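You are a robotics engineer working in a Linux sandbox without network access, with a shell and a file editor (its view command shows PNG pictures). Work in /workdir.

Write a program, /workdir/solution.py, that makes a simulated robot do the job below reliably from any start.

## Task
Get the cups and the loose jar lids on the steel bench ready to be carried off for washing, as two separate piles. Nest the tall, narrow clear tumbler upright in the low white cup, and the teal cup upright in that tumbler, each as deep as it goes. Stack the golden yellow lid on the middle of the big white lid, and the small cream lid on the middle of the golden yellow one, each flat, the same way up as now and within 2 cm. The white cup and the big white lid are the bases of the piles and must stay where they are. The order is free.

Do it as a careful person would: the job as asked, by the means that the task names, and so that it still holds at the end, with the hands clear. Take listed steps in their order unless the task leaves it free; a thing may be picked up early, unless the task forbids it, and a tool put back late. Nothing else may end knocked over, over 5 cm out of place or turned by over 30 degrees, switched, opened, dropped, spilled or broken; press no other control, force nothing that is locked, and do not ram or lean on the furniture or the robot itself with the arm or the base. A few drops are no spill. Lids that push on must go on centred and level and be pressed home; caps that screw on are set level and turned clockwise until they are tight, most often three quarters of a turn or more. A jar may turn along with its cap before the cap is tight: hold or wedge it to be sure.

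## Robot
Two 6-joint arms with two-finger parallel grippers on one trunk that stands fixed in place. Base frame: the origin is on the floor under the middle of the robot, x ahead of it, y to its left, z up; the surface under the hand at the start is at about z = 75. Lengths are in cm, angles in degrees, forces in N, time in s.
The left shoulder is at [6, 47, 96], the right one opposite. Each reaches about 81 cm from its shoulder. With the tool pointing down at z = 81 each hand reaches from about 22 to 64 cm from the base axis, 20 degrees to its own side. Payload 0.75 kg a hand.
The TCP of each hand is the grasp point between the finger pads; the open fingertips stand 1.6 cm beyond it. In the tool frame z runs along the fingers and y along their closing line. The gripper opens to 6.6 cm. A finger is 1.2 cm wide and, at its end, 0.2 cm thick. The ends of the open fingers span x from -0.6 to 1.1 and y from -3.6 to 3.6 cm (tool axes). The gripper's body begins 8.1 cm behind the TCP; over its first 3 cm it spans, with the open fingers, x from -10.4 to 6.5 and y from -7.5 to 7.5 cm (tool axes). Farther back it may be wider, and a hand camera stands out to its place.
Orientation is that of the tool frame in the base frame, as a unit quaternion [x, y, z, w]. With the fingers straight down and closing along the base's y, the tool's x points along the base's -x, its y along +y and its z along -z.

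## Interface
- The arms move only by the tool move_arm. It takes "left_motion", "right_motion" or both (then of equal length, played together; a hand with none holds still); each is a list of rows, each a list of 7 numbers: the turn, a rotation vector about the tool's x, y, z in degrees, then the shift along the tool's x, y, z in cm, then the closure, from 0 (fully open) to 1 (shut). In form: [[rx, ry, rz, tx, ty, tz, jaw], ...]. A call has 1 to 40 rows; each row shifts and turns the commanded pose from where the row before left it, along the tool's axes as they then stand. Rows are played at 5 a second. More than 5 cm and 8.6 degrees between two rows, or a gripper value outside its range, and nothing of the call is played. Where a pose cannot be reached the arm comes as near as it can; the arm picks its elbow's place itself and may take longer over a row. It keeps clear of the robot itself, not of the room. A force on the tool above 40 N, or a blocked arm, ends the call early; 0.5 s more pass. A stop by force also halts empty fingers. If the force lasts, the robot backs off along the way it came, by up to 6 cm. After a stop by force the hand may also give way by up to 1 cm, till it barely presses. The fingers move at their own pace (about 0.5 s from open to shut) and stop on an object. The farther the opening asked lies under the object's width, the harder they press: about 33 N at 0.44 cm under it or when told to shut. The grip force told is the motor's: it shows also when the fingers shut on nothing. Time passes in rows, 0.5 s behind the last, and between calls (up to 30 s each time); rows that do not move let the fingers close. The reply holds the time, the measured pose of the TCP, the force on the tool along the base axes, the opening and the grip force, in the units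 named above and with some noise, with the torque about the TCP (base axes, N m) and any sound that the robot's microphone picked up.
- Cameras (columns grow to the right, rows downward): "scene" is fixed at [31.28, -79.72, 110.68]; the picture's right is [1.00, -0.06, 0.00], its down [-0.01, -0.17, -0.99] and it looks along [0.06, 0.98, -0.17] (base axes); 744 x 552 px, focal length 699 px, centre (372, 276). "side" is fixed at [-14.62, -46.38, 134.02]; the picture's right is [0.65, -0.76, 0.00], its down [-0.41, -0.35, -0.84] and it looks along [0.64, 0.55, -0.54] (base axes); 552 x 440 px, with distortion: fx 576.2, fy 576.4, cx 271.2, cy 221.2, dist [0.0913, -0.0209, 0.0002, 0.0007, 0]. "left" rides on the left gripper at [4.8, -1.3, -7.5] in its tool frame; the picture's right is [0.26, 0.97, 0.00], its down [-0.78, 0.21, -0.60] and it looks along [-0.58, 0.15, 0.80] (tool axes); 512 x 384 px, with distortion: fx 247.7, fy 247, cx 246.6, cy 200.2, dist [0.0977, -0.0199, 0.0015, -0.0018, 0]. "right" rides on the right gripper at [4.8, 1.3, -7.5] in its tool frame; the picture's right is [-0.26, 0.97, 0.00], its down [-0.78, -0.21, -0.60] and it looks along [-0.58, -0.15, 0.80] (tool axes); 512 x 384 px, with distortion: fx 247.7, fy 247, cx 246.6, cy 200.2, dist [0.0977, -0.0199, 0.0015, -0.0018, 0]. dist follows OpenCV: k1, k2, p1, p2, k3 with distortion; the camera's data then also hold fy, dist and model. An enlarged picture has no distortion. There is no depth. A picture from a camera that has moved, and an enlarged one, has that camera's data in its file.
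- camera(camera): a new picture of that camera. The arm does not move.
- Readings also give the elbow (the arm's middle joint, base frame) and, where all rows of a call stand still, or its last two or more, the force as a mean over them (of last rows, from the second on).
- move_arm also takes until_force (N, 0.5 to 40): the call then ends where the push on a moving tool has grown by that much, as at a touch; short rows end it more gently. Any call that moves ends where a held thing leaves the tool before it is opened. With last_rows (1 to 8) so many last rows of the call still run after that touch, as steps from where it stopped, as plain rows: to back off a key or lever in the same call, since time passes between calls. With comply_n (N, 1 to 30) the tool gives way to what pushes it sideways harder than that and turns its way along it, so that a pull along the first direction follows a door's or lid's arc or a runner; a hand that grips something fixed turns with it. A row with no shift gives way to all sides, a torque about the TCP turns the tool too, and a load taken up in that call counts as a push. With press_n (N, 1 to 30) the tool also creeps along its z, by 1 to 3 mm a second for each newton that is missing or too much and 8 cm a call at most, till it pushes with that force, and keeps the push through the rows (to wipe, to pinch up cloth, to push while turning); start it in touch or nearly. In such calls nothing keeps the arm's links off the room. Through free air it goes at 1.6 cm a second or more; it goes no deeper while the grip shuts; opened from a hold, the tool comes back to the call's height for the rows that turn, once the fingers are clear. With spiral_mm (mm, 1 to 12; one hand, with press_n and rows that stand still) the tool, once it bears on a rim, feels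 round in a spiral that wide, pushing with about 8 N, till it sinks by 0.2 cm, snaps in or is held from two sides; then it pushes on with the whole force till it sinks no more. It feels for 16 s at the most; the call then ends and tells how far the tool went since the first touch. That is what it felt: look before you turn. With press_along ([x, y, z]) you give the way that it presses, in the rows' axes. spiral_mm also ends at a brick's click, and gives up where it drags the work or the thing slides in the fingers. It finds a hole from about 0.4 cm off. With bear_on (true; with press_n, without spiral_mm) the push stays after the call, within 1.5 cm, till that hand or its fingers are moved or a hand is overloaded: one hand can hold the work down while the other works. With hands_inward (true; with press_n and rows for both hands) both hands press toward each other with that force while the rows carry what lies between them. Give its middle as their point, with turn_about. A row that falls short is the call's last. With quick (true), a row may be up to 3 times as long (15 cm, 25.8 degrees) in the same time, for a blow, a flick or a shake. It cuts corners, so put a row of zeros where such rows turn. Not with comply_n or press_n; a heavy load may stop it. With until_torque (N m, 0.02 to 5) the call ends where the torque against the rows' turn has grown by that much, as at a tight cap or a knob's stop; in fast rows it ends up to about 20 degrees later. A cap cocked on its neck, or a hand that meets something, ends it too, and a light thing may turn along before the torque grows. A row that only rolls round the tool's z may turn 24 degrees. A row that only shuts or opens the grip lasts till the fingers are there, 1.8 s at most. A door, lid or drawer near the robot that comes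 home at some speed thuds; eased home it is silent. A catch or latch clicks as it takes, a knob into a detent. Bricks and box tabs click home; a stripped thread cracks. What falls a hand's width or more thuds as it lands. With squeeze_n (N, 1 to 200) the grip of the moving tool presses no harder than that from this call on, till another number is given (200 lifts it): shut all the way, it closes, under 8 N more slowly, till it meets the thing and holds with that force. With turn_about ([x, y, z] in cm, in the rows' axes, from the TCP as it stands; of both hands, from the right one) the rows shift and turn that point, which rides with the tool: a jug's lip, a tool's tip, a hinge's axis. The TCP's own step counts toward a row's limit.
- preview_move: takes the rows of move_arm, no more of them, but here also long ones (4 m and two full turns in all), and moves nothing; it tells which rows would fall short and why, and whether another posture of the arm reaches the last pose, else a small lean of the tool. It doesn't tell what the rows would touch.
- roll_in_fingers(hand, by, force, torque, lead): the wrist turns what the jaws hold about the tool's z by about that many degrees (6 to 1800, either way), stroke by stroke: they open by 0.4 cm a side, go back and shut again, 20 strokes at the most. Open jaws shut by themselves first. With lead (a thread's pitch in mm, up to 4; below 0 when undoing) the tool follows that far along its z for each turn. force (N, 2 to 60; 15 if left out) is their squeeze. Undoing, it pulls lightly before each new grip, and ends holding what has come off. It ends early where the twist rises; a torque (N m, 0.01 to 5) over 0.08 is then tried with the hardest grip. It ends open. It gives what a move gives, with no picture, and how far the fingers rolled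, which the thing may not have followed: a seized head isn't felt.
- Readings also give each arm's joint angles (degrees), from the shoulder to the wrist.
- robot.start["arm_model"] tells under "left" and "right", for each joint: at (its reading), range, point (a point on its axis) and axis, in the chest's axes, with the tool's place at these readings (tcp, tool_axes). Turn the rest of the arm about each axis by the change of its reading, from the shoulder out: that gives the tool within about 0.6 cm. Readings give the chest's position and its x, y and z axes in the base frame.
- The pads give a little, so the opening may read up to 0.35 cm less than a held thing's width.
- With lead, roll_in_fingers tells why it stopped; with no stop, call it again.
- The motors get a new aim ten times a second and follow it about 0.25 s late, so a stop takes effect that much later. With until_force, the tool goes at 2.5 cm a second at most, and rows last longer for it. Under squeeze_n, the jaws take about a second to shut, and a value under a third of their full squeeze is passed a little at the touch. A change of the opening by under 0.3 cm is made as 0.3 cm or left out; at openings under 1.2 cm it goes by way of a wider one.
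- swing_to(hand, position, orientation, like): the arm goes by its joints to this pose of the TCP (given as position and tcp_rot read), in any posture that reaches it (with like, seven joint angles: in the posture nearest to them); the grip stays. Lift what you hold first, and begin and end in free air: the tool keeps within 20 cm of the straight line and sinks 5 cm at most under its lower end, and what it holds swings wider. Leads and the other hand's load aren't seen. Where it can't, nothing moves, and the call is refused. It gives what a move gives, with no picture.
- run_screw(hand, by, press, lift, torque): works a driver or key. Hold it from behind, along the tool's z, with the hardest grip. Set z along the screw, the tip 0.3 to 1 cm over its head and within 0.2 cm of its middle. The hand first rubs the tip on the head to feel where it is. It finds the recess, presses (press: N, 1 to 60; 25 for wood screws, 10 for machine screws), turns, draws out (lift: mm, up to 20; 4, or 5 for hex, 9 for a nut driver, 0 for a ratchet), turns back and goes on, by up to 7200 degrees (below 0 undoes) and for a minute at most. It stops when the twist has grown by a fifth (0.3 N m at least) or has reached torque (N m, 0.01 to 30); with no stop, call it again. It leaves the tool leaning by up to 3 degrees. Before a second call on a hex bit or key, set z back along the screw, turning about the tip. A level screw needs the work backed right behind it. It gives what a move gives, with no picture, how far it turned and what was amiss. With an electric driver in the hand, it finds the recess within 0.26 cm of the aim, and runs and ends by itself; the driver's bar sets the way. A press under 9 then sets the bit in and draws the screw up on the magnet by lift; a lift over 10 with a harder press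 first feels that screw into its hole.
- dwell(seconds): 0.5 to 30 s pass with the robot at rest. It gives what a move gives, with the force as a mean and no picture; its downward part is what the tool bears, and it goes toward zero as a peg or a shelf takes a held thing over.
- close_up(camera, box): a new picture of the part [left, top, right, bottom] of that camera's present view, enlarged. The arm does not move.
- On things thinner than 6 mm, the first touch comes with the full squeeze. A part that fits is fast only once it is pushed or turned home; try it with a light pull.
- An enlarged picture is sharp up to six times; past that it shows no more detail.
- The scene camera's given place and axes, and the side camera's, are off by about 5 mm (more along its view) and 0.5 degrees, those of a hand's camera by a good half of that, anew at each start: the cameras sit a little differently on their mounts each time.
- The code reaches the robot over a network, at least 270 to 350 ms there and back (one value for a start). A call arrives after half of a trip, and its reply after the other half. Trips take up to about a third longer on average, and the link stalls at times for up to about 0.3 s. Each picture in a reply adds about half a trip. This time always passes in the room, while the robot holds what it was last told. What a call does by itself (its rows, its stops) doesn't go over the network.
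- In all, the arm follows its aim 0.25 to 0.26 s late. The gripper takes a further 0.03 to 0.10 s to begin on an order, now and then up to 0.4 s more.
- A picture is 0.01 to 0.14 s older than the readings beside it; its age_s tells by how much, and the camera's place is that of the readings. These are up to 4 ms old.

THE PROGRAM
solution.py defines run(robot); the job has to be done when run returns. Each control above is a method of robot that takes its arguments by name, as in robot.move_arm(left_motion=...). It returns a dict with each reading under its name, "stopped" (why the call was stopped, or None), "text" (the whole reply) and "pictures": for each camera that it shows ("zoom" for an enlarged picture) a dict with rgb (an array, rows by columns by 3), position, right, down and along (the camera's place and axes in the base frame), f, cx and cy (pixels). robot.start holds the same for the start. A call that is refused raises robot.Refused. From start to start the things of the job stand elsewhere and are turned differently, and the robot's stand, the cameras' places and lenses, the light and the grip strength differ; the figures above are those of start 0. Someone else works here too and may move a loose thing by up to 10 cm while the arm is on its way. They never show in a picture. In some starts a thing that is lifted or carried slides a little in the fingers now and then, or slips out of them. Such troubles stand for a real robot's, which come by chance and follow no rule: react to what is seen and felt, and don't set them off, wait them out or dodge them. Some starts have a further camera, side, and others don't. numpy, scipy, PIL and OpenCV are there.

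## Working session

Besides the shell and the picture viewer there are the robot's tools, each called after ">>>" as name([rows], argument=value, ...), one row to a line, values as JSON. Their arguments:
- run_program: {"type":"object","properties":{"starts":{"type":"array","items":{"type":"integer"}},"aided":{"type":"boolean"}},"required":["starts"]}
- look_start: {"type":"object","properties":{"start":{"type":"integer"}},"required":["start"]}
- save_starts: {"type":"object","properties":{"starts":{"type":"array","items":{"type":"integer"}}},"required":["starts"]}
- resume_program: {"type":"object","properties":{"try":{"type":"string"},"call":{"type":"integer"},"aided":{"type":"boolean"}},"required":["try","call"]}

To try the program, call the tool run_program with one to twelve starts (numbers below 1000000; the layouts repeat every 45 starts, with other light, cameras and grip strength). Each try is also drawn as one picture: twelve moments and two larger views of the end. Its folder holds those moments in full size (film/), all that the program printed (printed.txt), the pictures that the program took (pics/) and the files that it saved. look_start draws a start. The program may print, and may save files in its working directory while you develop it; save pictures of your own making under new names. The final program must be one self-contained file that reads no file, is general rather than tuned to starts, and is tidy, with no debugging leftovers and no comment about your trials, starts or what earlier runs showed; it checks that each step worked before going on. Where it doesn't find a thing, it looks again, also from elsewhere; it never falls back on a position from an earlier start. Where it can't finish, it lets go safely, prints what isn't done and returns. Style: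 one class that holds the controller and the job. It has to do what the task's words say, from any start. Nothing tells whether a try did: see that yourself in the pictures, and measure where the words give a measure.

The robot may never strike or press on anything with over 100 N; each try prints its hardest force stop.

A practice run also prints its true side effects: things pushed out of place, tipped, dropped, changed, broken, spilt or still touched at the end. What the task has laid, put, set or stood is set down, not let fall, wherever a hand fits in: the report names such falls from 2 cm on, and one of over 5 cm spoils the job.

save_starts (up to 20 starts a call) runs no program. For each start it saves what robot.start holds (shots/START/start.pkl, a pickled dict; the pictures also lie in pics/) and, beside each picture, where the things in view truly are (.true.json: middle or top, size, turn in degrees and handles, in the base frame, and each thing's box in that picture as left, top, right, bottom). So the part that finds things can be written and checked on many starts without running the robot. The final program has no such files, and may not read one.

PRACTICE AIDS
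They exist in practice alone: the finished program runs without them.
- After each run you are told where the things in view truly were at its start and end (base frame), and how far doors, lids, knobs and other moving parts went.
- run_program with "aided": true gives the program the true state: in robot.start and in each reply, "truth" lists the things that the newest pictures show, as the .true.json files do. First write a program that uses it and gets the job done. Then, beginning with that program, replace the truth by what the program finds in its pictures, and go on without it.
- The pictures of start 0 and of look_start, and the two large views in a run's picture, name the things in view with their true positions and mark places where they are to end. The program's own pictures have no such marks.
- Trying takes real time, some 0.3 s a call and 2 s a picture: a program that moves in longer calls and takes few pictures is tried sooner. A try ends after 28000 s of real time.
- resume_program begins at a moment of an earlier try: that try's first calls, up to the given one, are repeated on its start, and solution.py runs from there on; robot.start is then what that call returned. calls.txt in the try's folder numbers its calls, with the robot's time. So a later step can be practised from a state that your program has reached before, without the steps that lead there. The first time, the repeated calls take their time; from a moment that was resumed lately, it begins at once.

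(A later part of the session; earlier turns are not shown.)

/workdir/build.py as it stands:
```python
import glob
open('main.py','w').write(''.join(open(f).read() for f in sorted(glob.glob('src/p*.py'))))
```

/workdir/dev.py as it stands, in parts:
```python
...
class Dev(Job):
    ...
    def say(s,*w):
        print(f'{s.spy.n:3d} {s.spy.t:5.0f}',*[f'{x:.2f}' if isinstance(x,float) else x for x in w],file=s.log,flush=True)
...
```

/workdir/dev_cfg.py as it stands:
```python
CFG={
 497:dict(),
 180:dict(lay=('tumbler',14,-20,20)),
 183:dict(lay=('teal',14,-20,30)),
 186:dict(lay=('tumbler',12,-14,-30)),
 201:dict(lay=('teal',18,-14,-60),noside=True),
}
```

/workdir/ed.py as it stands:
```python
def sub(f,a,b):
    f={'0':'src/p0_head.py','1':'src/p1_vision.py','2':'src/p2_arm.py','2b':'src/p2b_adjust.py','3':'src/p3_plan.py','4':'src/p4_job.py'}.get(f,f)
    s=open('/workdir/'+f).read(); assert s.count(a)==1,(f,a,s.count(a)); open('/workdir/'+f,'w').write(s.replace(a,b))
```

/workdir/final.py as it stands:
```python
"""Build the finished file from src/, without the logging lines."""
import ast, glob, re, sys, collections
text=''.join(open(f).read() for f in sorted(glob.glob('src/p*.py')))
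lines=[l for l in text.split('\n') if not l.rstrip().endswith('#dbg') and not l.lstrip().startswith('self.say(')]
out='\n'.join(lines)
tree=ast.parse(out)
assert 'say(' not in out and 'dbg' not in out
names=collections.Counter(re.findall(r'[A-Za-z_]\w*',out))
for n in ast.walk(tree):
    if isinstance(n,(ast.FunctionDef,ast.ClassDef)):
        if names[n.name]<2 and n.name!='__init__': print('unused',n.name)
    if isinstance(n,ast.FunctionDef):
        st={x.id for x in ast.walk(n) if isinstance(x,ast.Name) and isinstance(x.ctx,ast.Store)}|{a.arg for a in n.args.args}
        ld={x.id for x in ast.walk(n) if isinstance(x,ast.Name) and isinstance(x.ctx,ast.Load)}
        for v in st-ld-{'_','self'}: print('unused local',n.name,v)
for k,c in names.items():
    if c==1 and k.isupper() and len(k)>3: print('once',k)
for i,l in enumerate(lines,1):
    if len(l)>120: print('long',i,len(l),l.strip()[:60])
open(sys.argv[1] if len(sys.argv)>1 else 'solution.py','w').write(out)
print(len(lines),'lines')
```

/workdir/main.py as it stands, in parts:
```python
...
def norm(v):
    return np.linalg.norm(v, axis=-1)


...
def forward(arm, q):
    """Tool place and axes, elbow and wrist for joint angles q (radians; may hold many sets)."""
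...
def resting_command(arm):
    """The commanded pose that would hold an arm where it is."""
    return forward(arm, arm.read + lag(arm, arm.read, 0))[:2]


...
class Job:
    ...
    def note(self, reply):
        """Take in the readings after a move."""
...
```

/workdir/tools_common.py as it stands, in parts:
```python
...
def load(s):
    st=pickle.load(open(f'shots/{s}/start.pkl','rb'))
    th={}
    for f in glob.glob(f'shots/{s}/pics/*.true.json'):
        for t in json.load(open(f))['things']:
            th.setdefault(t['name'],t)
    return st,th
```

```bash
cd /workdir && python3 -c "
import pickle,glob
f=sorted(glob.glob('shots/*/start.pkl'))[0]
s=pickle.load(open(f,'rb'))
print(s['arm_model']['right']['range'], s['arm_model']['right']['at'])
print([k for k in s.keys()])
"; grep NUDGE runs/037_start497/log.txt
```

```text
[[-175.0, 175.0], [-104.0, 70.0], [0.0, 0.0], [2.0, 178.0], [-175.0, 175.0], [-105.0, 126.0], [-175.0, 175.0]] [38.04, -3.0, 0.0, 85.74, -0.06, 97.8, 37.91]
['stopped', 'text', 't', 'left_position', 'left_tcp_rot', 'left_contact_force', 'left_wrist_torque', 'left_width', 'left_finger_force', 'left_joint angles', 'left_elbow', 'right_position', 'right_tcp_rot', 'right_contact_force', 'right_wrist_torque', 'right_width', 'right_finger_force', 'right_joint angles', 'right_elbow', 'chest position', 'chest axes', 'pictures', 'arm_model']
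 34    88 NUDGE day cream lid [ 0.1 -0.2  0.2] ['take', 'pick_up', 'grip', 'set_fingers']
 47   106 NUDGE night cream lid [ 0.  -0.6  0. ] ['put', 'release', 'loosen', 'set_fingers']
 48   109 NUDGE day cream lid [-0.1 -0.1  0. ] ['withdraw', 'lift', 'glide', 'drive']
 48   109 NUDGE night cream lid [ 0.  -0.1  0. ] ['withdraw', 'lift', 'glide', 'drive']
```

```bash
cd /workdir && cp -r src src_v7 && python3 - <<'E'
from ed import sub
sub('4','''            raise RuntimeError(f"a move was stopped: {reply['stopped']}")
''','''            raise RuntimeError(f"a move was stopped: {reply['stopped']}")
        if "out of reach" in reply["text"]:
            raise RuntimeError("a move fell short")
''')
sub('4','''                self.note(self.robot.move_arm(**{arm.hand + "_motion": rows[first:first + 40]}))
        except (RuntimeError, self.robot.Refused):
            arm.command = resting_command(arm)
            raise
        miss = forward(arm, arm.read)[0] - forward(arm, q)[0]
        self.say("  drive", arm.hand, len(rows), miss, arm.trim, self.reply[arm.hand + "_contact_force"], arm.width)
        if norm(miss) > 3:
            raise RuntimeError(f"the {arm.hand} hand did not get where it was sent")
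        if free:
''','''                self.note(self.robot.move_arm(**{arm.hand + "_motion": rows[first:first + 40]}))
            miss = forward(arm, arm.read)[0] - forward(arm, q)[0]
            self.say("  drive", arm.hand, len(rows), miss, arm.trim, self.reply[arm.hand + "_contact_force"], arm.width)
            if norm(miss) > 3:
                raise RuntimeError(f"the {arm.hand} hand did not get where it was sent")
        except (RuntimeError, self.robot.Refused):
            arm.command = resting_command(arm)
            raise
        if free:
''')
sub('4','while self.setbacks[None] < 3:','while self.setbacks[None] < 5:')
E
python3 build.py; for r in 017_start90 018_start103 022_start195; do grep -A3 TEXT runs/$r/log.txt | cut -c1-200; done; sed -n 1,48p dev.py
```

```text
 76   147 TEXT ['heard: thud']
 76   147  grip right 0.00 6.60 0.00 [0.6, -0.5, -2.3]
 77   148  grip right 1.00 0.00 26.30 [3.4, 2.5, -0.5]
 77   148 SETBACK dev drop 
 65   142 TEXT ['heard: thud']
 65   142  grip right 0.00 6.59 0.10 [-0.6, 0.8, 0.8]
 66   144  grip right 1.00 0.00 23.30 [3.0, 3.2, 0.8]
 66   144 SETBACK dev drop 
315   906 TEXT ['right hand out of reach, approached as far as the arm can: row 3 (row 3: joint 5 at its end (1 is at the shoulder); short by 1.0 cm and 1.0 degrees)']
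315   906   drive right 7 [ 0.06  1.52 -1.16] [-0.19 -0.08  0.17] [24.8, 13.0, 1.1] 6.57
319   907   hypothesis teal cup [ 43.78 -16.07  77.85] [ 0.88 -0.48  0.04] 1.01 3
319   907   hypothesis teal cup [ 51.83 -20.2   78.23] [-0.87  0.49 -0.08] 0.22 1
"""Development wrapper: logs against the truth, saves overlays."""
import sys, time, pickle, traceback, os
sys.path.insert(0,'/workdir')
import main as M, viz
from main import *
cv2.setNumThreads(1)
np.set_printoptions(precision=2,suppress=True,linewidth=200)
SH={v:k for k,v in viz.NAME.items()}
class Spy:
    def __init__(s,robot): s._r=robot; s.start=robot.start; s.Refused=robot.Refused; s.truth={t['name']:t for t in robot.start.get('truth') or []}; s.n=0; s.t=0; s.tape=[]
    def __getattr__(s,k):
        f=getattr(s._r,k)
        def g(**kw):
            r=f(**kw); s.n+=1; s.t=r.get('t',s.t)
            for t in r.get('truth') or []:
                o=s.truth.get(t['name'])
                if o and t['name'] in ('night cream lid','weighing cup','day cream lid') and not (t['name']=='day cream lid' and s.job.held()==GOLD_LID) and norm(np.subtract(t['centre'],o['centre'])[:2])>0.05:
                    s.job.say('NUDGE',t['name'],np.subtract(t['centre'],o['centre']),[f.name for f in traceback.extract_stack()[-5:-1]])
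                s.truth[t['name']]=t
            odd=[l for l in r.get('text','').split('\n') if any(w in l for w in ('sound','short','heard','thud'))]
            if odd: s.job.say('TEXT',odd)
            return r
        return g
import re
from dev_cfg import CFG
class Dev(Job):
    def next_thing(s):
        if s.cfg.get('cups'): s.setbacks[GOLD_LID]=99
        if s.cfg.get('lids'): s.setbacks[TUMBLER]=99
        return super().next_thing()
    def choose_grasp(s,shape):
        g=super().choose_grasp(shape); c=s.cfg.get('cramped')
        if c and c in shape.name: s.cfg['cramped']=None; g.room=-1
        return g
    def search(s,shape,*a,**k):
        if s.cfg.get('blind','#') in shape.name: return False
        return super().search(shape,*a,**k)
    def set_aside(s,shape):
        if s.cfg.get('giveup'): raise RuntimeError('dev no aside')
        super().set_aside(shape)
    def put(s,shape):
        if s.cfg.get('giveup'): s.setbacks[shape]=99; raise RuntimeError('dev no put')
        d=s.cfg.get('slide',{}).pop(shape.name,None)
        if d:
            m=s.marks[shape]; T=about(1,np.radians(d[0])); A=s.pose(m.arm)[1]
            m.value=np.r_[T@(m.value[:3]+d[1]*A.T@UP),T@m.value[3:]]; s.say('DROP fake slide',d); s.check(shape)
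        d=s.cfg.get('drop')
        if d and d[0] in shape.name:
```

```bash
cd /workdir && python3 - <<'E'
from ed import sub
sub('4','''        for q in path - self.cameras[arm.hand].value[:6]:
''','''        for q in np.clip(path - self.cameras[arm.hand].value[:6], arm.low, arm.high - np.radians(1)):
''')
E
python3 build.py; cp solution.py old/final_c_copy.py; cp old/stub.py solution.py; cat solution.py; cat > dev_cfg.py <<'E'
CFG={
 186:dict(lay=('tumbler',12,-14,-30)),
 195:dict(lay=('teal',14,-20,-30)),
}
E
cat ev.sh
```

```text
import os
os.environ['OMP_NUM_THREADS']=os.environ['OPENBLAS_NUM_THREADS']='1'
import sys; sys.path.insert(0,'/workdir')
from dev import run
#!/bin/bash
# events of runs
for d in "$@"; do echo "## $d"; grep -E "DROP|TURN|NEIGHBOUR|rides|SLIDE| ease|SETBACK|STOPPED|TEXT|FIND|NOT FOUND|ASIDE|shifted| seat|Traceback|Error" $d/log.txt | cut -c1-${W:-230}; done
```

>>> run_program(starts=[186,195,541,553,566], aided=true)

```text
start 186: the program ran to its end; ended at 303 s after 165 calls; force stops 0; side effects: none; picture: runs/038_start186/film.png
truly, at the start (base frame, cm): tooth glass middle [51.2, -21.8, 80.3], turned 35.0 degrees; weighing cup middle [33.8, -16.2, 78.0], turned -5.0 degrees; rinsing cup middle [47.6, -12.4, 79.3], turned -1.0 degrees; day cream lid middle [44.0, 0.0, 75.6], turned 90.0 degrees; night cream lid middle [32.0, 2.0, 75.6], turned 90.0 degrees; eye balm lid middle [40.0, 10.0, 75.6], turned 90.0 degrees; shoe polisher switch middle [48.5, 23.0, 85.0], slid to 0.0 (shut 0.0, open 2.2); polishing brush middle [58.0, 4.3, 87.0], turned to -0.0 degrees (shut 0.0, open 360.0); shoe polisher middle [58.0, 19.0, 85.0], turned -90.0 degrees; shoe dryer middle [48.5, -42.0, 87.5], turned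 -90.0 degrees
truly, at the end (base frame, cm): tooth glass middle [33.6, -15.9, 80.7], turned 31.0 degrees; weighing cup middle [33.8, -16.2, 78.0], turned -5.0 degrees; rinsing cup middle [33.6, -15.9, 83.0], turned 0.0 degrees; day cream lid middle [32.0, 2.0, 76.9], turned 89.0 degrees; night cream lid middle [31.9, 2.4, 75.6], turned 90.0 degrees; eye balm lid middle [32.1, 2.1, 78.2], turned 90.0 degrees; shoe polisher switch middle [48.5, 23.0, 85.0], slid to 0.0 (shut 0.0, open 2.2); shoe polisher middle [58.0, 19.0, 85.0], turned -90.0 degrees; left ankle boot middle [32.0, 52.0, 84.3], turned 90.0 degrees; shoe dryer middle [48.5, -42.0, 87.5], turned -90.0 degrees; shoe dryer start button middle [59.7, -52.0, 89.0], slid to -0.0 (shut 0.0, open 0.3); polishing brush middle [58.0, 4.3, 87.0], turned to -0.0 degrees (shut 0.0, open 360.0)
truly, parts that move: shoe polisher switch slides from 0 (shut) to 22 (open) mm: 0 at the start, 0 to 0 on the way, 0 at the end; polishing brush turns from 0 (shut) to 360 (open) degrees: -0 at the start, -0 to -0 on the way, -0 at the end; shoe dryer start button slides from 0 (shut) to 3 (open) mm: -0 at the start, -0 to -0 on the way, -0 at the end

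start 195: the program ran to its end; ended at 480 s after 241 calls; force stops 0; side effects: none; picture: runs/038_start195/film.png
truly, at the start (base frame, cm): tooth glass middle [43.5, -19.9, 80.3], turned 8.0 degrees; weighing cup middle [30.7, -8.0, 78.0], turned -93.0 degrees; rinsing cup middle [53.8, -22.2, 79.3], turned -101.0 degrees; day cream lid middle [44.0, 0.0, 75.6], turned 90.0 degrees; night cream lid middle [32.0, 2.0, 75.6], turned 90.0 degrees; eye balm lid middle [40.0, 10.0, 75.6], turned 90.0 degrees; polishing brush middle [58.0, 4.3, 87.0], turned to -0.0 degrees (shut 0.0, open 360.0); shoe polisher switch middle [48.5, 23.0, 85.0], slid to 0.0 (shut 0.0, open 2.2); shoe dryer middle [48.5, -42.0, 87.5], turned -90.0 degrees; shoe polisher middle [58.0, 19.0, 85.0], turned -90.0 degrees; shoe dryer start button middle [59.7, -52.0, 89.0], slid to -0.0 (shut 0.0, open 0.3)
truly, at the end (base frame, cm): tooth glass middle [30.6, -8.5, 80.7], turned 4.0 degrees; weighing cup middle [30.6, -8.2, 78.0], turned -93.0 degrees; rinsing cup middle [30.6, -8.5, 82.9], turned 76.0 degrees; day cream lid middle [32.0, 2.0, 76.9], turned 30.0 degrees; night cream lid middle [32.0, 2.0, 75.6], turned 90.0 degrees; eye balm lid middle [32.2, 2.0, 78.2], turned 120.0 degrees; shoe polisher switch middle [48.5, 23.0, 85.0], slid to 0.0 (shut 0.0, open 2.2); left ankle boot middle [32.0, 52.0, 84.3], turned 90.0 degrees; shoe polisher middle [58.0, 19.0, 85.0], turned -90.0 degrees; shoe dryer middle [48.5, -42.0, 87.5], turned -90.0 degrees; shoe dryer start button middle [59.7, -52.0, 89.0], slid to -0.0 (shut 0.0, open 0.3); polishing brush middle [58.0, 4.3, 87.0], turned to -0.0 degrees (shut 0.0, open 360.0)
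truly, parts that move: polishing brush turns from 0 (shut) to 360 (open) degrees: -0 at the start, -0 to -0 on the way, -0 at the end; shoe polisher switch slides from 0 (shut) to 22 (open) mm: 0 at the start, 0 to 0 on the way, 0 at the end; shoe dryer start button slides from 0 (shut) to 3 (open) mm: -0 at the start, -0 to -0 on the way, -0 at the end; dehumidifier switch slides from 0 (shut) to 20 (open) mm: 0 at the start, 0 to 0 on the way, 0 at the end
Setback: dev drop.

start 541: the program ran to its end; ended at 289 s after 167 calls; force stops 0; side effects: none; picture: runs/038_start541/film.png
truly, at the start (base frame, cm): tooth glass middle [43.5, -16.0, 80.3], turned 180.0 degrees; weighing cup middle [30.5, -8.4, 78.0], turned -92.0 degrees; rinsing cup middle [54.4, -6.8, 79.3], turned 118.0 degrees; day cream lid middle [49.0, 5.0, 75.6], turned 90.0 degrees; night cream lid middle [37.0, 7.0, 75.6], turned 90.0 degrees; eye balm lid middle [45.0, 15.0, 75.6], turned 90.0 degrees; shoe polisher switch middle [53.5, 28.0, 85.0], slid to 0.0 (shut 0.0, open 2.2); polishing brush middle [63.0, 9.3, 87.0], turned to -0.0 degrees (shut 0.0, open 360.0); shoe dryer middle [53.5, -37.0, 87.5], turned -90.0 degrees; shoe polisher middle [63.0, 24.0, 85.0], turned -90.0 degrees
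truly, at the end (base frame, cm): tooth glass middle [30.7, -8.4, 80.7], turned -177.0 degrees; weighing cup middle [30.5, -8.4, 78.0], turned -92.0 degrees; rinsing cup middle [30.6, -8.4, 83.0], turned 114.0 degrees; day cream lid middle [37.0, 6.9, 76.9], turned 75.0 degrees; night cream lid middle [37.0, 7.0, 75.6], turned 90.0 degrees; eye balm lid middle [37.0, 7.1, 78.2], turned 90.0 degrees; shoe polisher switch middle [53.5, 28.0, 85.0], slid to 0.0 (shut 0.0, open 2.2); left ankle boot middle [37.0, 57.0, 84.3], turned 90.0 degrees; shoe polisher middle [63.0, 24.0, 85.0], turned -90.0 degrees; shoe dryer middle [53.5, -37.0, 87.5], turned -90.0 degrees; shoe dryer start button middle [64.7, -47.0, 89.0], slid to -0.0 (shut 0.0, open 0.3); polishing brush middle [63.0, 9.3, 87.0], turned to -0.0 degrees (shut 0.0, open 360.0)
truly, parts that move: shoe polisher switch slides from 0 (shut) to 22 (open) mm: 0 at the start, 0 to 0 on the way, 0 at the end; polishing brush turns from 0 (shut) to 360 (open) degrees: -0 at the start, -0 to -0 on the way, -0 at the end; dehumidifier switch slides from 0 (shut) to 20 (open) mm: 0 at the start, 0 to 0 on the way, 0 at the end; shoe dryer start button slides from 0 (shut) to 3 (open) mm: -0 at the start, -0 to -0 on the way, -0 at the end

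start 553: the program ran to its end; ended at 364 s after 206 calls; force stops 0; side effects: none; picture: runs/038_start553/film.png
truly, at the start (base frame, cm): tooth glass middle [52.3, -20.7, 80.3], turned 149.0 degrees; weighing cup middle [32.8, -11.2, 78.0], turned 157.0 degrees; rinsing cup middle [64.4, -17.0, 79.3], turned 16.0 degrees; day cream lid middle [49.0, 0.0, 75.6], turned 90.0 degrees; night cream lid middle [37.0, 2.0, 75.6], turned 90.0 degrees; eye balm lid middle [45.0, 10.0, 75.6], turned 90.0 degrees; shoe polisher switch middle [53.5, 23.0, 85.0], slid to 0.0 (shut 0.0, open 2.2); polishing brush middle [63.0, 4.3, 87.0], turned to -0.0 degrees (shut 0.0, open 360.0); shoe polisher middle [63.0, 19.0, 85.0], turned -90.0 degrees; shoe dryer middle [53.5, -42.0, 87.5], turned -90.0 degrees
truly, at the end (base frame, cm): tooth glass middle [32.6, -11.3, 80.7], turned 140.0 degrees; weighing cup middle [32.7, -11.2, 78.0], turned 157.0 degrees; rinsing cup middle [32.6, -11.3, 82.9], turned -8.0 degrees; day cream lid middle [36.9, 2.0, 76.9], turned 59.0 degrees; night cream lid middle [37.0, 2.0, 75.6], turned 90.0 degrees; eye balm lid middle [36.9, 2.0, 78.2], turned 75.0 degrees; shoe polisher switch middle [53.5, 23.0, 85.0], slid to 0.0 (shut 0.0, open 2.2); left ankle boot middle [37.0, 52.0, 84.3], turned 90.0 degrees; shoe polisher middle [63.0, 19.0, 85.0], turned -90.0 degrees; shoe dryer middle [53.5, -42.0, 87.5], turned -90.0 degrees; shoe dryer start button middle [64.7, -52.0, 89.0], slid to -0.0 (shut 0.0, open 0.3)
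truly, parts that move: shoe polisher switch slides from 0 (shut) to 22 (open) mm: 0 at the start, 0 to 0 on the way, 0 at the end; polishing brush turns from 0 (shut) to 360 (open) degrees: -0 at the start, -0 to -0 on the way, -0 at the end; shoe dryer start button slides from 0 (shut) to 3 (open) mm: -0 at the start, -0 to -0 on the way, -0 at the end
Setback: the teal cup is not seen where it should be.

start 566: the program ran to its end; ended at 316 s after 166 calls; force stops 0; side effects: none; picture: runs/038_start566/film.png
truly, at the start (base frame, cm): tooth glass middle [45.5, -14.6, 80.3], turned 99.0 degrees; weighing cup middle [33.5, -17.9, 78.0], turned 99.0 degrees; rinsing cup middle [55.5, -19.9, 79.3], turned -46.0 degrees; day cream lid middle [44.0, 0.0, 75.6], turned 90.0 degrees; night cream lid middle [32.0, 2.0, 75.6], turned 90.0 degrees; eye balm lid middle [40.0, 10.0, 75.6], turned 90.0 degrees; shoe dryer middle [48.5, -42.0, 87.5], turned -90.0 degrees; shoe polisher switch middle [48.5, 23.0, 85.0], slid to 0.0 (shut 0.0, open 2.2); shoe dryer start button middle [59.7, -52.0, 89.0], slid to -0.0 (shut 0.0, open 0.3); polishing brush middle [58.0, 4.3, 87.0], turned to -0.0 degrees (shut 0.0, open 360.0); shoe polisher middle [58.0, 19.0, 85.0], turned -90.0 degrees
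truly, at the end (base frame, cm): tooth glass middle [33.6, -18.0, 80.7], turned 96.0 degrees; weighing cup middle [33.5, -17.9, 78.0], turned 99.0 degrees; rinsing cup middle [33.5, -18.0, 82.9], turned -51.0 degrees; day cream lid middle [32.0, 2.0, 76.9], turned 91.0 degrees; night cream lid middle [32.0, 2.0, 75.6], turned 90.0 degrees; eye balm lid middle [32.1, 2.1, 78.2], turned 90.0 degrees; shoe polisher switch middle [48.5, 23.0, 85.0], slid to 0.0 (shut 0.0, open 2.2); shoe polisher middle [58.0, 19.0, 85.0], turned -90.0 degrees; shoe dryer middle [48.5, -42.0, 87.5], turned -90.0 degrees; left ankle boot middle [32.0, 52.0, 84.3], turned 90.0 degrees; polishing brush middle [58.0, 4.3, 87.0], turned to -0.0 degrees (shut 0.0, open 360.0); shoe dryer start button middle [59.7, -52.0, 89.0], slid to -0.0 (shut 0.0, open 0.3)
truly, parts that move: shoe polisher switch slides from 0 (shut) to 22 (open) mm: 0 at the start, 0 to 0 on the way, 0 at the end; shoe dryer start button slides from 0 (shut) to 3 (open) mm: -0 at the start, -0 to -0 on the way, -0 at the end; polishing brush turns from 0 (shut) to 360 (open) degrees: -0 at the start, -0 to -0 on the way, -0 at the end
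```

```bash
cd /workdir && ./ev.sh runs/038* | cut -c1-160; python3 build.py; python3 final.py solution.py; wc solution.py; sed -n 1,330p solution.py
```

```text
## runs/038_start186
107   205 DROP lay -5.24 [46. -2. 75.] -30
153   280   shifted cream lid [-0.  -1.1] False
153   280  seat -0.02
## runs/038_start195
135   233 DROP lay 0.47 [ 43. -14.  75.] -30
140   255 SETBACK dev drop 
148   262 FIND teal cup [ 39.08 -19.26  77.7 ] {'name': 'rinsing cup', 'centre': [41.1, -22.8, 77.9], 'size': [6.6, 6.3, 8.5], 'yaw': 26.0, 'tilt': 87, 'foot_to
152   262 TURN (array([ 37.  , -20.  ,  77.69]), array([ 1.  , -0.05,  0.04]))
174   336 FIND teal cup [ 37.34 -20.35  77.81] {'name': 'rinsing cup', 'centre': [41.8, -20.1, 77.9], 'size': [6.6, 6.3, 8.5], 'yaw': 88.0, 'tilt': 87, 'foot_to
209   421  seat 1.34
217   433  ease True [-0.19 -0.13  0.13]
229   453  seat -0.07
## runs/038_start541
155   267  seat -0.04
## runs/038_start553
129   237 SETBACK the teal cup is not seen where it should be 
140   247 FIND teal cup [ 56.62 -15.2   75.01] {'name': 'rinsing cup', 'centre': [56.3, -15.8, 79.3], 'size': [6.6, 6.3, 8.5], 'yaw': 16.0, 'tilt': 0, 'foot_top
171   301  seat 1.17
180   315  ease True [-0.03  0.08 -0.02]
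194   339  seat -0.03
## runs/038_start566
154   292  seat -0.10
once INTER_AREA
once INTER_LINEAR
once BORDER_REPLICATE
once COLOR_RGB2HSV
1536 lines
 1535  9486 77038 solution.py
"""Nest three cups and stack three jar lids on a bench.

Things are found by fitting their outlines to the pictures. A hand closes in on
a thing by its own camera, and a held cup is lined up with its target as the
other hand and the fixed cameras see the two together.
"""
from collections import namedtuple
from contextlib import suppress
from itertools import product
from types import SimpleNamespace

import cv2
import numpy as np
from scipy.spatial.transform import Rotation

BENCH = 75.0
UP = np.array([0.0, 0.0, 1.0])

# Sizes in cm. The colour is given as ranges of lightness, yellowness and greenness against the bench.
Shape = namedtuple("Shape", "name height r_top r_foot wall colour")
WHITE_CUP = Shape("white cup", 6.0, 4.47, 3.68, 0.3, ((-0.3, 2), (-0.4, 0.25), (-0.2, 0.2)))
TUMBLER = Shape("clear tumbler", 10.5, 3.57, 2.94, 0.3, ((-0.4, 2), (-0.4, 0.3), (-0.3, 0.25)))
TEAL_CUP = Shape("teal cup", 8.5, 3.28, 2.69, 0.3, ((-3, 0.5), (-2, 0.3), (0.2, 3)))
WHITE_LID = Shape("white lid", 1.25, 4.07, 4.08, 0.0, ((-0.05, 2), (-0.4, 0.2), (-0.2, 0.2)))
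GOLD_LID = Shape("golden lid", 1.25, 2.77, 2.78, 0.0, ((-1.2, 1), (0.2, 3), (-0.6, 0.15)))
CREAM_LID = Shape("cream lid", 1.25, 2.67, 2.68, 0.0, ((-0.15, 2), (-0.35, 0.25), (-0.2, 0.2)))
THINGS = (TEAL_CUP, GOLD_LID, WHITE_CUP, WHITE_LID, CREAM_LID, TUMBLER)
BASE_OF = {GOLD_LID: WHITE_LID, CREAM_LID: GOLD_LID, TUMBLER: WHITE_CUP, TEAL_CUP: TUMBLER}
SEAT = {GOLD_LID: 1.27, CREAM_LID: 1.27, TUMBLER: 0.4, TEAL_CUP: 3.32}   # height of its foot over its base's foot

# How far over its seat a thing is let go, so as not to drag its base. The teal cup would wedge if it were pressed in.
LET_GO = {GOLD_LID: 0.3, CREAM_LID: 0.3, TUMBLER: 0.25, TEAL_CUP: 1.6}


# ---------------------------------------------------------------- geometry

def norm(v):
    return np.linalg.norm(v, axis=-1)


def unit(v):
    return v / (norm(v)[..., None] + 1e-9)


def turn(rotvec):
    return Rotation.from_rotvec(rotvec).as_matrix()


def about(axis, angle):
    """Rotations about a coordinate axis."""
    i, j = (axis + 1) % 3, (axis + 2) % 3
    matrix = np.zeros(np.shape(angle) + (3, 3))
    matrix[..., axis, axis] = 1
    matrix[..., i, i] = matrix[..., j, j] = np.cos(angle)
    matrix[..., j, i] = np.sin(angle)
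    matrix[..., i, j] = -matrix[..., j, i]
    return matrix


def apply(matrix, vector):
    return (matrix @ vector[..., None])[..., 0]


def transposed(matrix):
    return np.swapaxes(matrix, -1, -2)


def turn_between(a, b):
    """The shortest rotation that takes direction a to direction b."""
    axis = np.cross(a, b)
    return turn(unit(axis) * np.arctan2(norm(axis), a @ b))


def square_to(axis):
    """Two directions square to an axis and to each other; x and y for the vertical."""
    return turn_between(UP, axis).T[:2]


def angle_between(a, b):
    return np.degrees(np.arctan2(norm(np.cross(a, b)), a @ b))


def bearing(v):
    return np.degrees(np.arctan2(v[..., 1], v[..., 0]))


def combinations(*choices):
    return [grid.ravel() for grid in np.meshgrid(*choices, indexing="ij")]


# ------------------------------------------------------------------ vision

CHANCE = 0.42   # the support that an outline finds among mere clutter


def make_view(picture):
    """A picture with its camera model; pixel centres lie at whole numbers."""
    return SimpleNamespace(
        image=np.asarray(picture["rgb"], np.float32),
        eye=np.array(picture["position"], float),
        axes=np.array([picture["right"], picture["down"], picture["along"]], float),
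        focal=np.array([picture["f"], picture.get("fy", picture["f"])], float),
        centre=np.array([picture["cx"], picture["cy"]], float) - 0.5,
        dist=np.array(picture.get("dist", np.zeros(5)), float))


def shrunk(view, factor):
    if factor >= 0.9:
        return view
    small = SimpleNamespace(**vars(view))
    small.image = cv2.resize(view.image, None, fx=factor, fy=factor, interpolation=cv2.INTER_AREA)
    small.focal = view.focal * factor
    small.centre = (view.centre + 0.5) * factor - 0.5
    return small


def project(view, points):
    q = (points - view.eye) @ view.axes.T
    depth = np.maximum(q[..., 2], 0.1)
    x, y = np.clip(q[..., 0] / depth, -30, 30), np.clip(q[..., 1] / depth, -30, 30)
    if view.dist.any():
        k1, k2, p1, p2 = view.dist[:4]
        r2 = np.minimum(x * x + y * y, 2.5)
        gain = 1 + k1 * r2 + k2 * r2 * r2
        x, y = (x * gain + 2 * p1 * x * y + p2 * (r2 + 2 * x * x),
                y * gain + 2 * p2 * x * y + p1 * (r2 + 2 * y * y))
    return np.stack([x, y], -1) * view.focal + view.centre


def rays(view, pixels):
    matrix = np.array([[view.focal[0], 0, view.centre[0]], [0, view.focal[1], view.centre[1]], [0, 0, 1]])
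    flat = cv2.undistortPoints(np.asarray(pixels, float).reshape(-1, 1, 2), matrix, view.dist)[:, 0]
    return unit(np.c_[flat, np.ones(len(flat))] @ view.axes)


def in_picture(view, pixels, margin=2):
    rows, columns = view.image.shape[:2]
    return ((pixels >= margin) & (pixels <= [columns - 1 - margin, rows - 1 - margin])).all(-1)


def sample(image, pixels):
    flat = pixels.reshape(len(pixels), -1, 2).astype(np.float32)
    values = cv2.remap(image, flat, None, cv2.INTER_LINEAR, borderMode=cv2.BORDER_REPLICATE)
    return values.reshape(pixels.shape[:-1] + image.shape[2:])


def pixels_per_cm(view, point):
    return view.focal[0] / max((point - view.eye) @ view.axes[2], 5.0)


def outline(shape, foot, axis, eye, pieces, inner=True):
    """The edges that a camera at `eye` sees of a thing, cut into short pieces.

    Returns each piece's middle and its vector; `foot` may hold many places.
    """
    foot = foot[..., None, :]
    to_eye = eye - foot
    above = to_eye @ axis
    level = to_eye - above[..., None] * axis
    front = unit(level)
    side = np.cross(axis, front)
    taper = (shape.r_top - shape.r_foot) / shape.height
    half = np.arccos(np.clip((shape.r_foot + taper * above) / (norm(level) + 1e-6), -1, 1))

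    def spoke(angle):
        return np.cos(angle)[..., None] * front + np.sin(angle)[..., None] * side

    def arc(radius, height, half_angle, count):
        angle = half_angle * (2 * (np.arange(count) + 0.5) / count - 1)
        length = radius * 2 * half_angle[..., None] / count
        return foot + radius * spoke(angle) + height * axis, length * spoke(angle + np.pi / 2)

    def flank(sign, count):
        bottom = foot + shape.r_foot * spoke(sign * half)
        up = shape.height * (axis + taper * spoke(sign * half))
        share = ((np.arange(count) + 0.5) / count)[:, None]
        return bottom + share * up, -sign * up / count * (half > 0.05)[..., None] + 0 * share

    mouth = np.pi * (above > shape.height)
    count = max(1, round(pieces * shape.height / (2 * np.pi * shape.r_top)))
    parts = [arc(shape.r_top, shape.height, np.maximum(half, mouth), pieces), flank(1, count), flank(-1, count),
             arc(shape.r_foot, 0.0, np.maximum(half, np.pi * (above < 0)), pieces // 2)]
    if shape.wall and inner:
        parts.append(arc(shape.r_top - shape.wall, shape.height, mouth, pieces))
    return np.concatenate([p[0] for p in parts], -2), np.concatenate([p[1] for p in parts], -2)


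def noise_level(image):
    grey = image.mean(2)
    return max(0.7, 1.5 * float(np.median(np.abs(grey - cv2.blur(grey, (3, 3))))))


def glare(image):
    """Where the picture is so near its brightest that edges may be burnt out."""
    smooth = cv2.blur(image, (3, 3))
    return (smooth > 0.88 * np.maximum(cv2.blur(image, (7, 7)).max((0, 1)), 215)).all(2).astype(np.float32)


def edge_maps(view, bins=8):
    """For each direction, how clearly an edge runs across it near each pixel (0 to 1)."""
    smooth = cv2.GaussianBlur(view.image, (0, 0), 0.8)
    gx = cv2.Sobel(smooth, -1, 1, 0, scale=0.125)
    gy = cv2.Sobel(smooth, -1, 0, 1, scale=0.125)
    xx, xy, yy = (gx * gx).mean(2), (gx * gy).mean(2), (gy * gy).mean(2)
    floor = 0.5 + 0.3 * noise_level(view.image)
    maps = []
    for angle in np.arange(bins) * np.pi / bins:
        c, s = np.cos(angle), np.sin(angle)
        across = np.sqrt(np.maximum(c * c * xx + 2 * c * s * xy + s * s * yy, 0))
        along = np.sqrt(np.maximum(xx + yy - across ** 2, 0))
        clear = np.maximum(across - 1.5 * along, 0) / (across + floor)
        maps.append(cv2.GaussianBlur(clear.astype(np.float32), (0, 0), 0.8))
    return np.maximum(maps, 0.15 * glare(view.image))


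def lying_axes(shape):
    """The directions that a cup's axis can have when it lies on its side."""
    heading, taper = np.radians(np.arange(0, 360, 10)), (shape.r_top - shape.r_foot) / shape.height
    return unit(np.c_[np.cos(heading), np.sin(heading), taper + 0 * heading])


def candidates(view, shape, near, radius, axes, fixtures):
    """The feet and axes on the free bench round `near` at which the outline best meets edges of the picture."""
    view = shrunk(view, (8.0 if len(axes) == 1 else 4.0) / pixels_per_cm(view, near + shape.height * axes[0]))
    maps = edge_maps(view)
    bins, rows, columns = maps.shape
    sight = rays(view, np.mgrid[-9:columns + 9:1.6, -9:rows + 9:1.6].reshape(2, -1).T)
    top = near[2] + shape.r_foot * norm(axes[0][:2]) + shape.height * axes[0][2]
    reach = (top - view.eye[2]) / np.minimum(sight[:, 2], -1e-3)
    tops = view.eye + reach[:, None] * sight
    tops = tops[(reach > 0) & (np.abs(tops - near)[:, :2] < radius).all(1)]
    feet = tops - shape.height * np.array(axes)[:, None]
    scores = np.zeros(feet.shape[:2])
    for i, first in product(range(len(axes)), range(0, len(tops), 2000)):
        middle, vector = outline(shape, feet[i, first:first + 2000], axes[i], view.eye, 24, inner=False)
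        pixel = project(view, middle)
        run = project(view, middle + 0.1 * vector) - pixel
        weight = norm(run)
        direction = np.round(np.arctan2(run[..., 0], -run[..., 1]) * bins / np.pi).astype(int) % bins
        index = np.clip(np.round(pixel).astype(int), 0, [columns - 1, rows - 1])
        value = np.where(in_picture(view, pixel), maps[direction, index[..., 1], index[..., 0]], 0.15)
        scores[i, first:first + 2000] = (value * weight).sum(1) / weight.sum(1)
    scores[distance_to(fixtures, (feet + tops) / 2 * [1, 1, 0] + (BENCH + 0.5) * UP) < 0] = 0
    found = []
    while len(found) < (5 if len(axes) == 1 else 10) and scores.any():
        i, j = np.unravel_index(scores.argmax(), scores.shape)
        found.append((feet[i, j], axes[i]))
        scores[norm(feet - feet[i, j]) < (1.2 if len(axes) == 1 else 2.5)] = 0
    return found


def edge_evidence(view, shape, foot, axis, reach, step_cm, hidden):
    """Edge strength across each visible piece of the outline, up to `reach` steps off it."""
    step = max(0.5, step_cm * pixels_per_cm(view, foot + shape.height * axis / 2))
    middle, vector = outline(shape, foot, axis, view.eye, 36)
    pixel = project(view, middle)
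    run = project(view, middle + vector / 2) - project(view, middle - vector / 2)
    length = norm(run)
    keep = in_picture(view, pixel, 3) & (length > 0.5) & ~hidden(middle)
    if keep.sum() < 12:
        return None
    seen = length[keep].sum() / length.sum()
    middle, pixel, run, length = middle[keep], pixel[keep], run[keep], length[keep]
    normal = unit(run[:, ::-1] * [1, -1])
    offsets = np.arange(-reach - 1, reach + 2) * step
    along = np.linspace(-0.45, 0.45, 7)
    spots = (pixel[:, None, None] + along[:, None, None] * run[:, None, None]
             + offsets[:, None] * normal[:, None, None])
    profile = sample(cv2.GaussianBlur(view.image, (0, 0), max(0.5, 0.7 * step)), spots).mean(1)
    slope = norm(profile[:, 2:] - profile[:, :-2]) * (0.5 / step if step < 1 else 0.5)
    pull = np.stack([((project(view, middle + 0.01 * e) - pixel) * normal).sum(1) for e in np.eye(3)], 1)
    pull /= 0.01 * step
    lever = np.cross(middle - foot - shape.height * axis / 2, pull)
    return SimpleNamespace(slope=slope, jacobian=np.c_[pull, lever @ square_to(axis).T], seen=seen,
                           weight=length / length.mean(), burnt=sample(view.glare, pixel[:, None])[:, 0])


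def edge_peaks(slope, floor):
    """Per piece, the offsets of its strongest edges and how much each counts (0 to 1)."""
    left, mid, right = slope[:, :-2], slope[:, 1:-1], slope[:, 2:]
    height = np.where((mid > left) & (mid >= right), mid, 0)
    offset = np.arange(mid.shape[1]) - (mid.shape[1] - 1) / 2
    offset = offset + 0.5 * (left - right) / np.minimum(left - 2 * mid + right, -1e-6) * (height > 0)
    ground = floor + np.percentile(slope, 30, axis=1)[:, None]
    worth = height ** 2 / (height ** 2 + (1.5 * ground) ** 2)
    worth *= (height / (height.max(1, keepdims=True) + 1e-6)) ** 0.15
    best = np.argsort(-worth, axis=1)[:, :4]
    return np.take_along_axis(offset, best, 1), np.take_along_axis(worth, best, 1)


def fit_outline(view, shape, foot, axis, spread, hidden):
    """Fit a thing's place and tilt to the picture's edges, starting from a near guess.

    `spread` says how far off the guess may be: sideways (cm), in height (cm), in tilt (degrees).
    """
    prior = np.diag(1 / np.array([spread[0], spread[0], spread[1], *np.radians([spread[2]] * 2)]) ** 2)
    random = np.random.default_rng(0)
    floor = 0.25 + 0.25 * noise_level(view.image)
    moved = np.zeros(5)
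    for reach, step_cm, draws in ((22, 0.07, 500), (16, 0.028, 300), (10, 0.028, 0)):
        edges = edge_evidence(view, shape, foot, axis, reach, step_cm, hidden)
        if edges is None:
            return None
        jac, weight = edges.jacobian, edges.weight
        offset, worth = edge_peaks(edges.slope, floor)
        least = 0.0 if draws else CHANCE * edges.burnt   # a burnt-out piece speaks neither for nor against

        def match(changes, width):
            miss = (changes @ jac.T)[..., None] - offset
            return worth * np.exp(-0.5 * (miss / width) ** 2)

        def merit(changes, width):
            strain = np.einsum("ki,ij,kj->k", moved + changes, prior, moved + changes)
            return (np.maximum(match(changes, width).max(-1), least) * weight).mean(-1) - 0.004 * strain

        changes = np.zeros((1, 5))
        if draws:
            chance = (worth ** 2 * weight[:, None]).ravel() + 1e-9
            picks = random.choice(chance.size, (draws, 6), p=chance / chance.sum())
            rows, wanted = jac[picks // offset.shape[1]], offset.ravel()[picks]
            drawn = np.linalg.solve(np.einsum("kni,knj->kij", rows, rows) + prior,
                                    (np.einsum("kni,kn->ki", rows, wanted) - prior @ moved)[..., None])
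            drawn = drawn[..., 0]
            changes = np.r_[changes, drawn[np.argsort(-merit(drawn, 2.0))[:12]]]
        for width in (2.0, 2.0, 1.5, 1.5, 1.2, 1.2):
            fits = match(changes, width)
            wanted = offset[np.arange(len(jac)), fits.argmax(-1)]
            trust = fits.max(-1) * weight / 3
            information = np.einsum("kn,ni,nj->kij", trust, jac, jac) + prior
            changes = np.linalg.solve(information, ((trust * wanted) @ jac - prior @ moved)[..., None])[..., 0]
```

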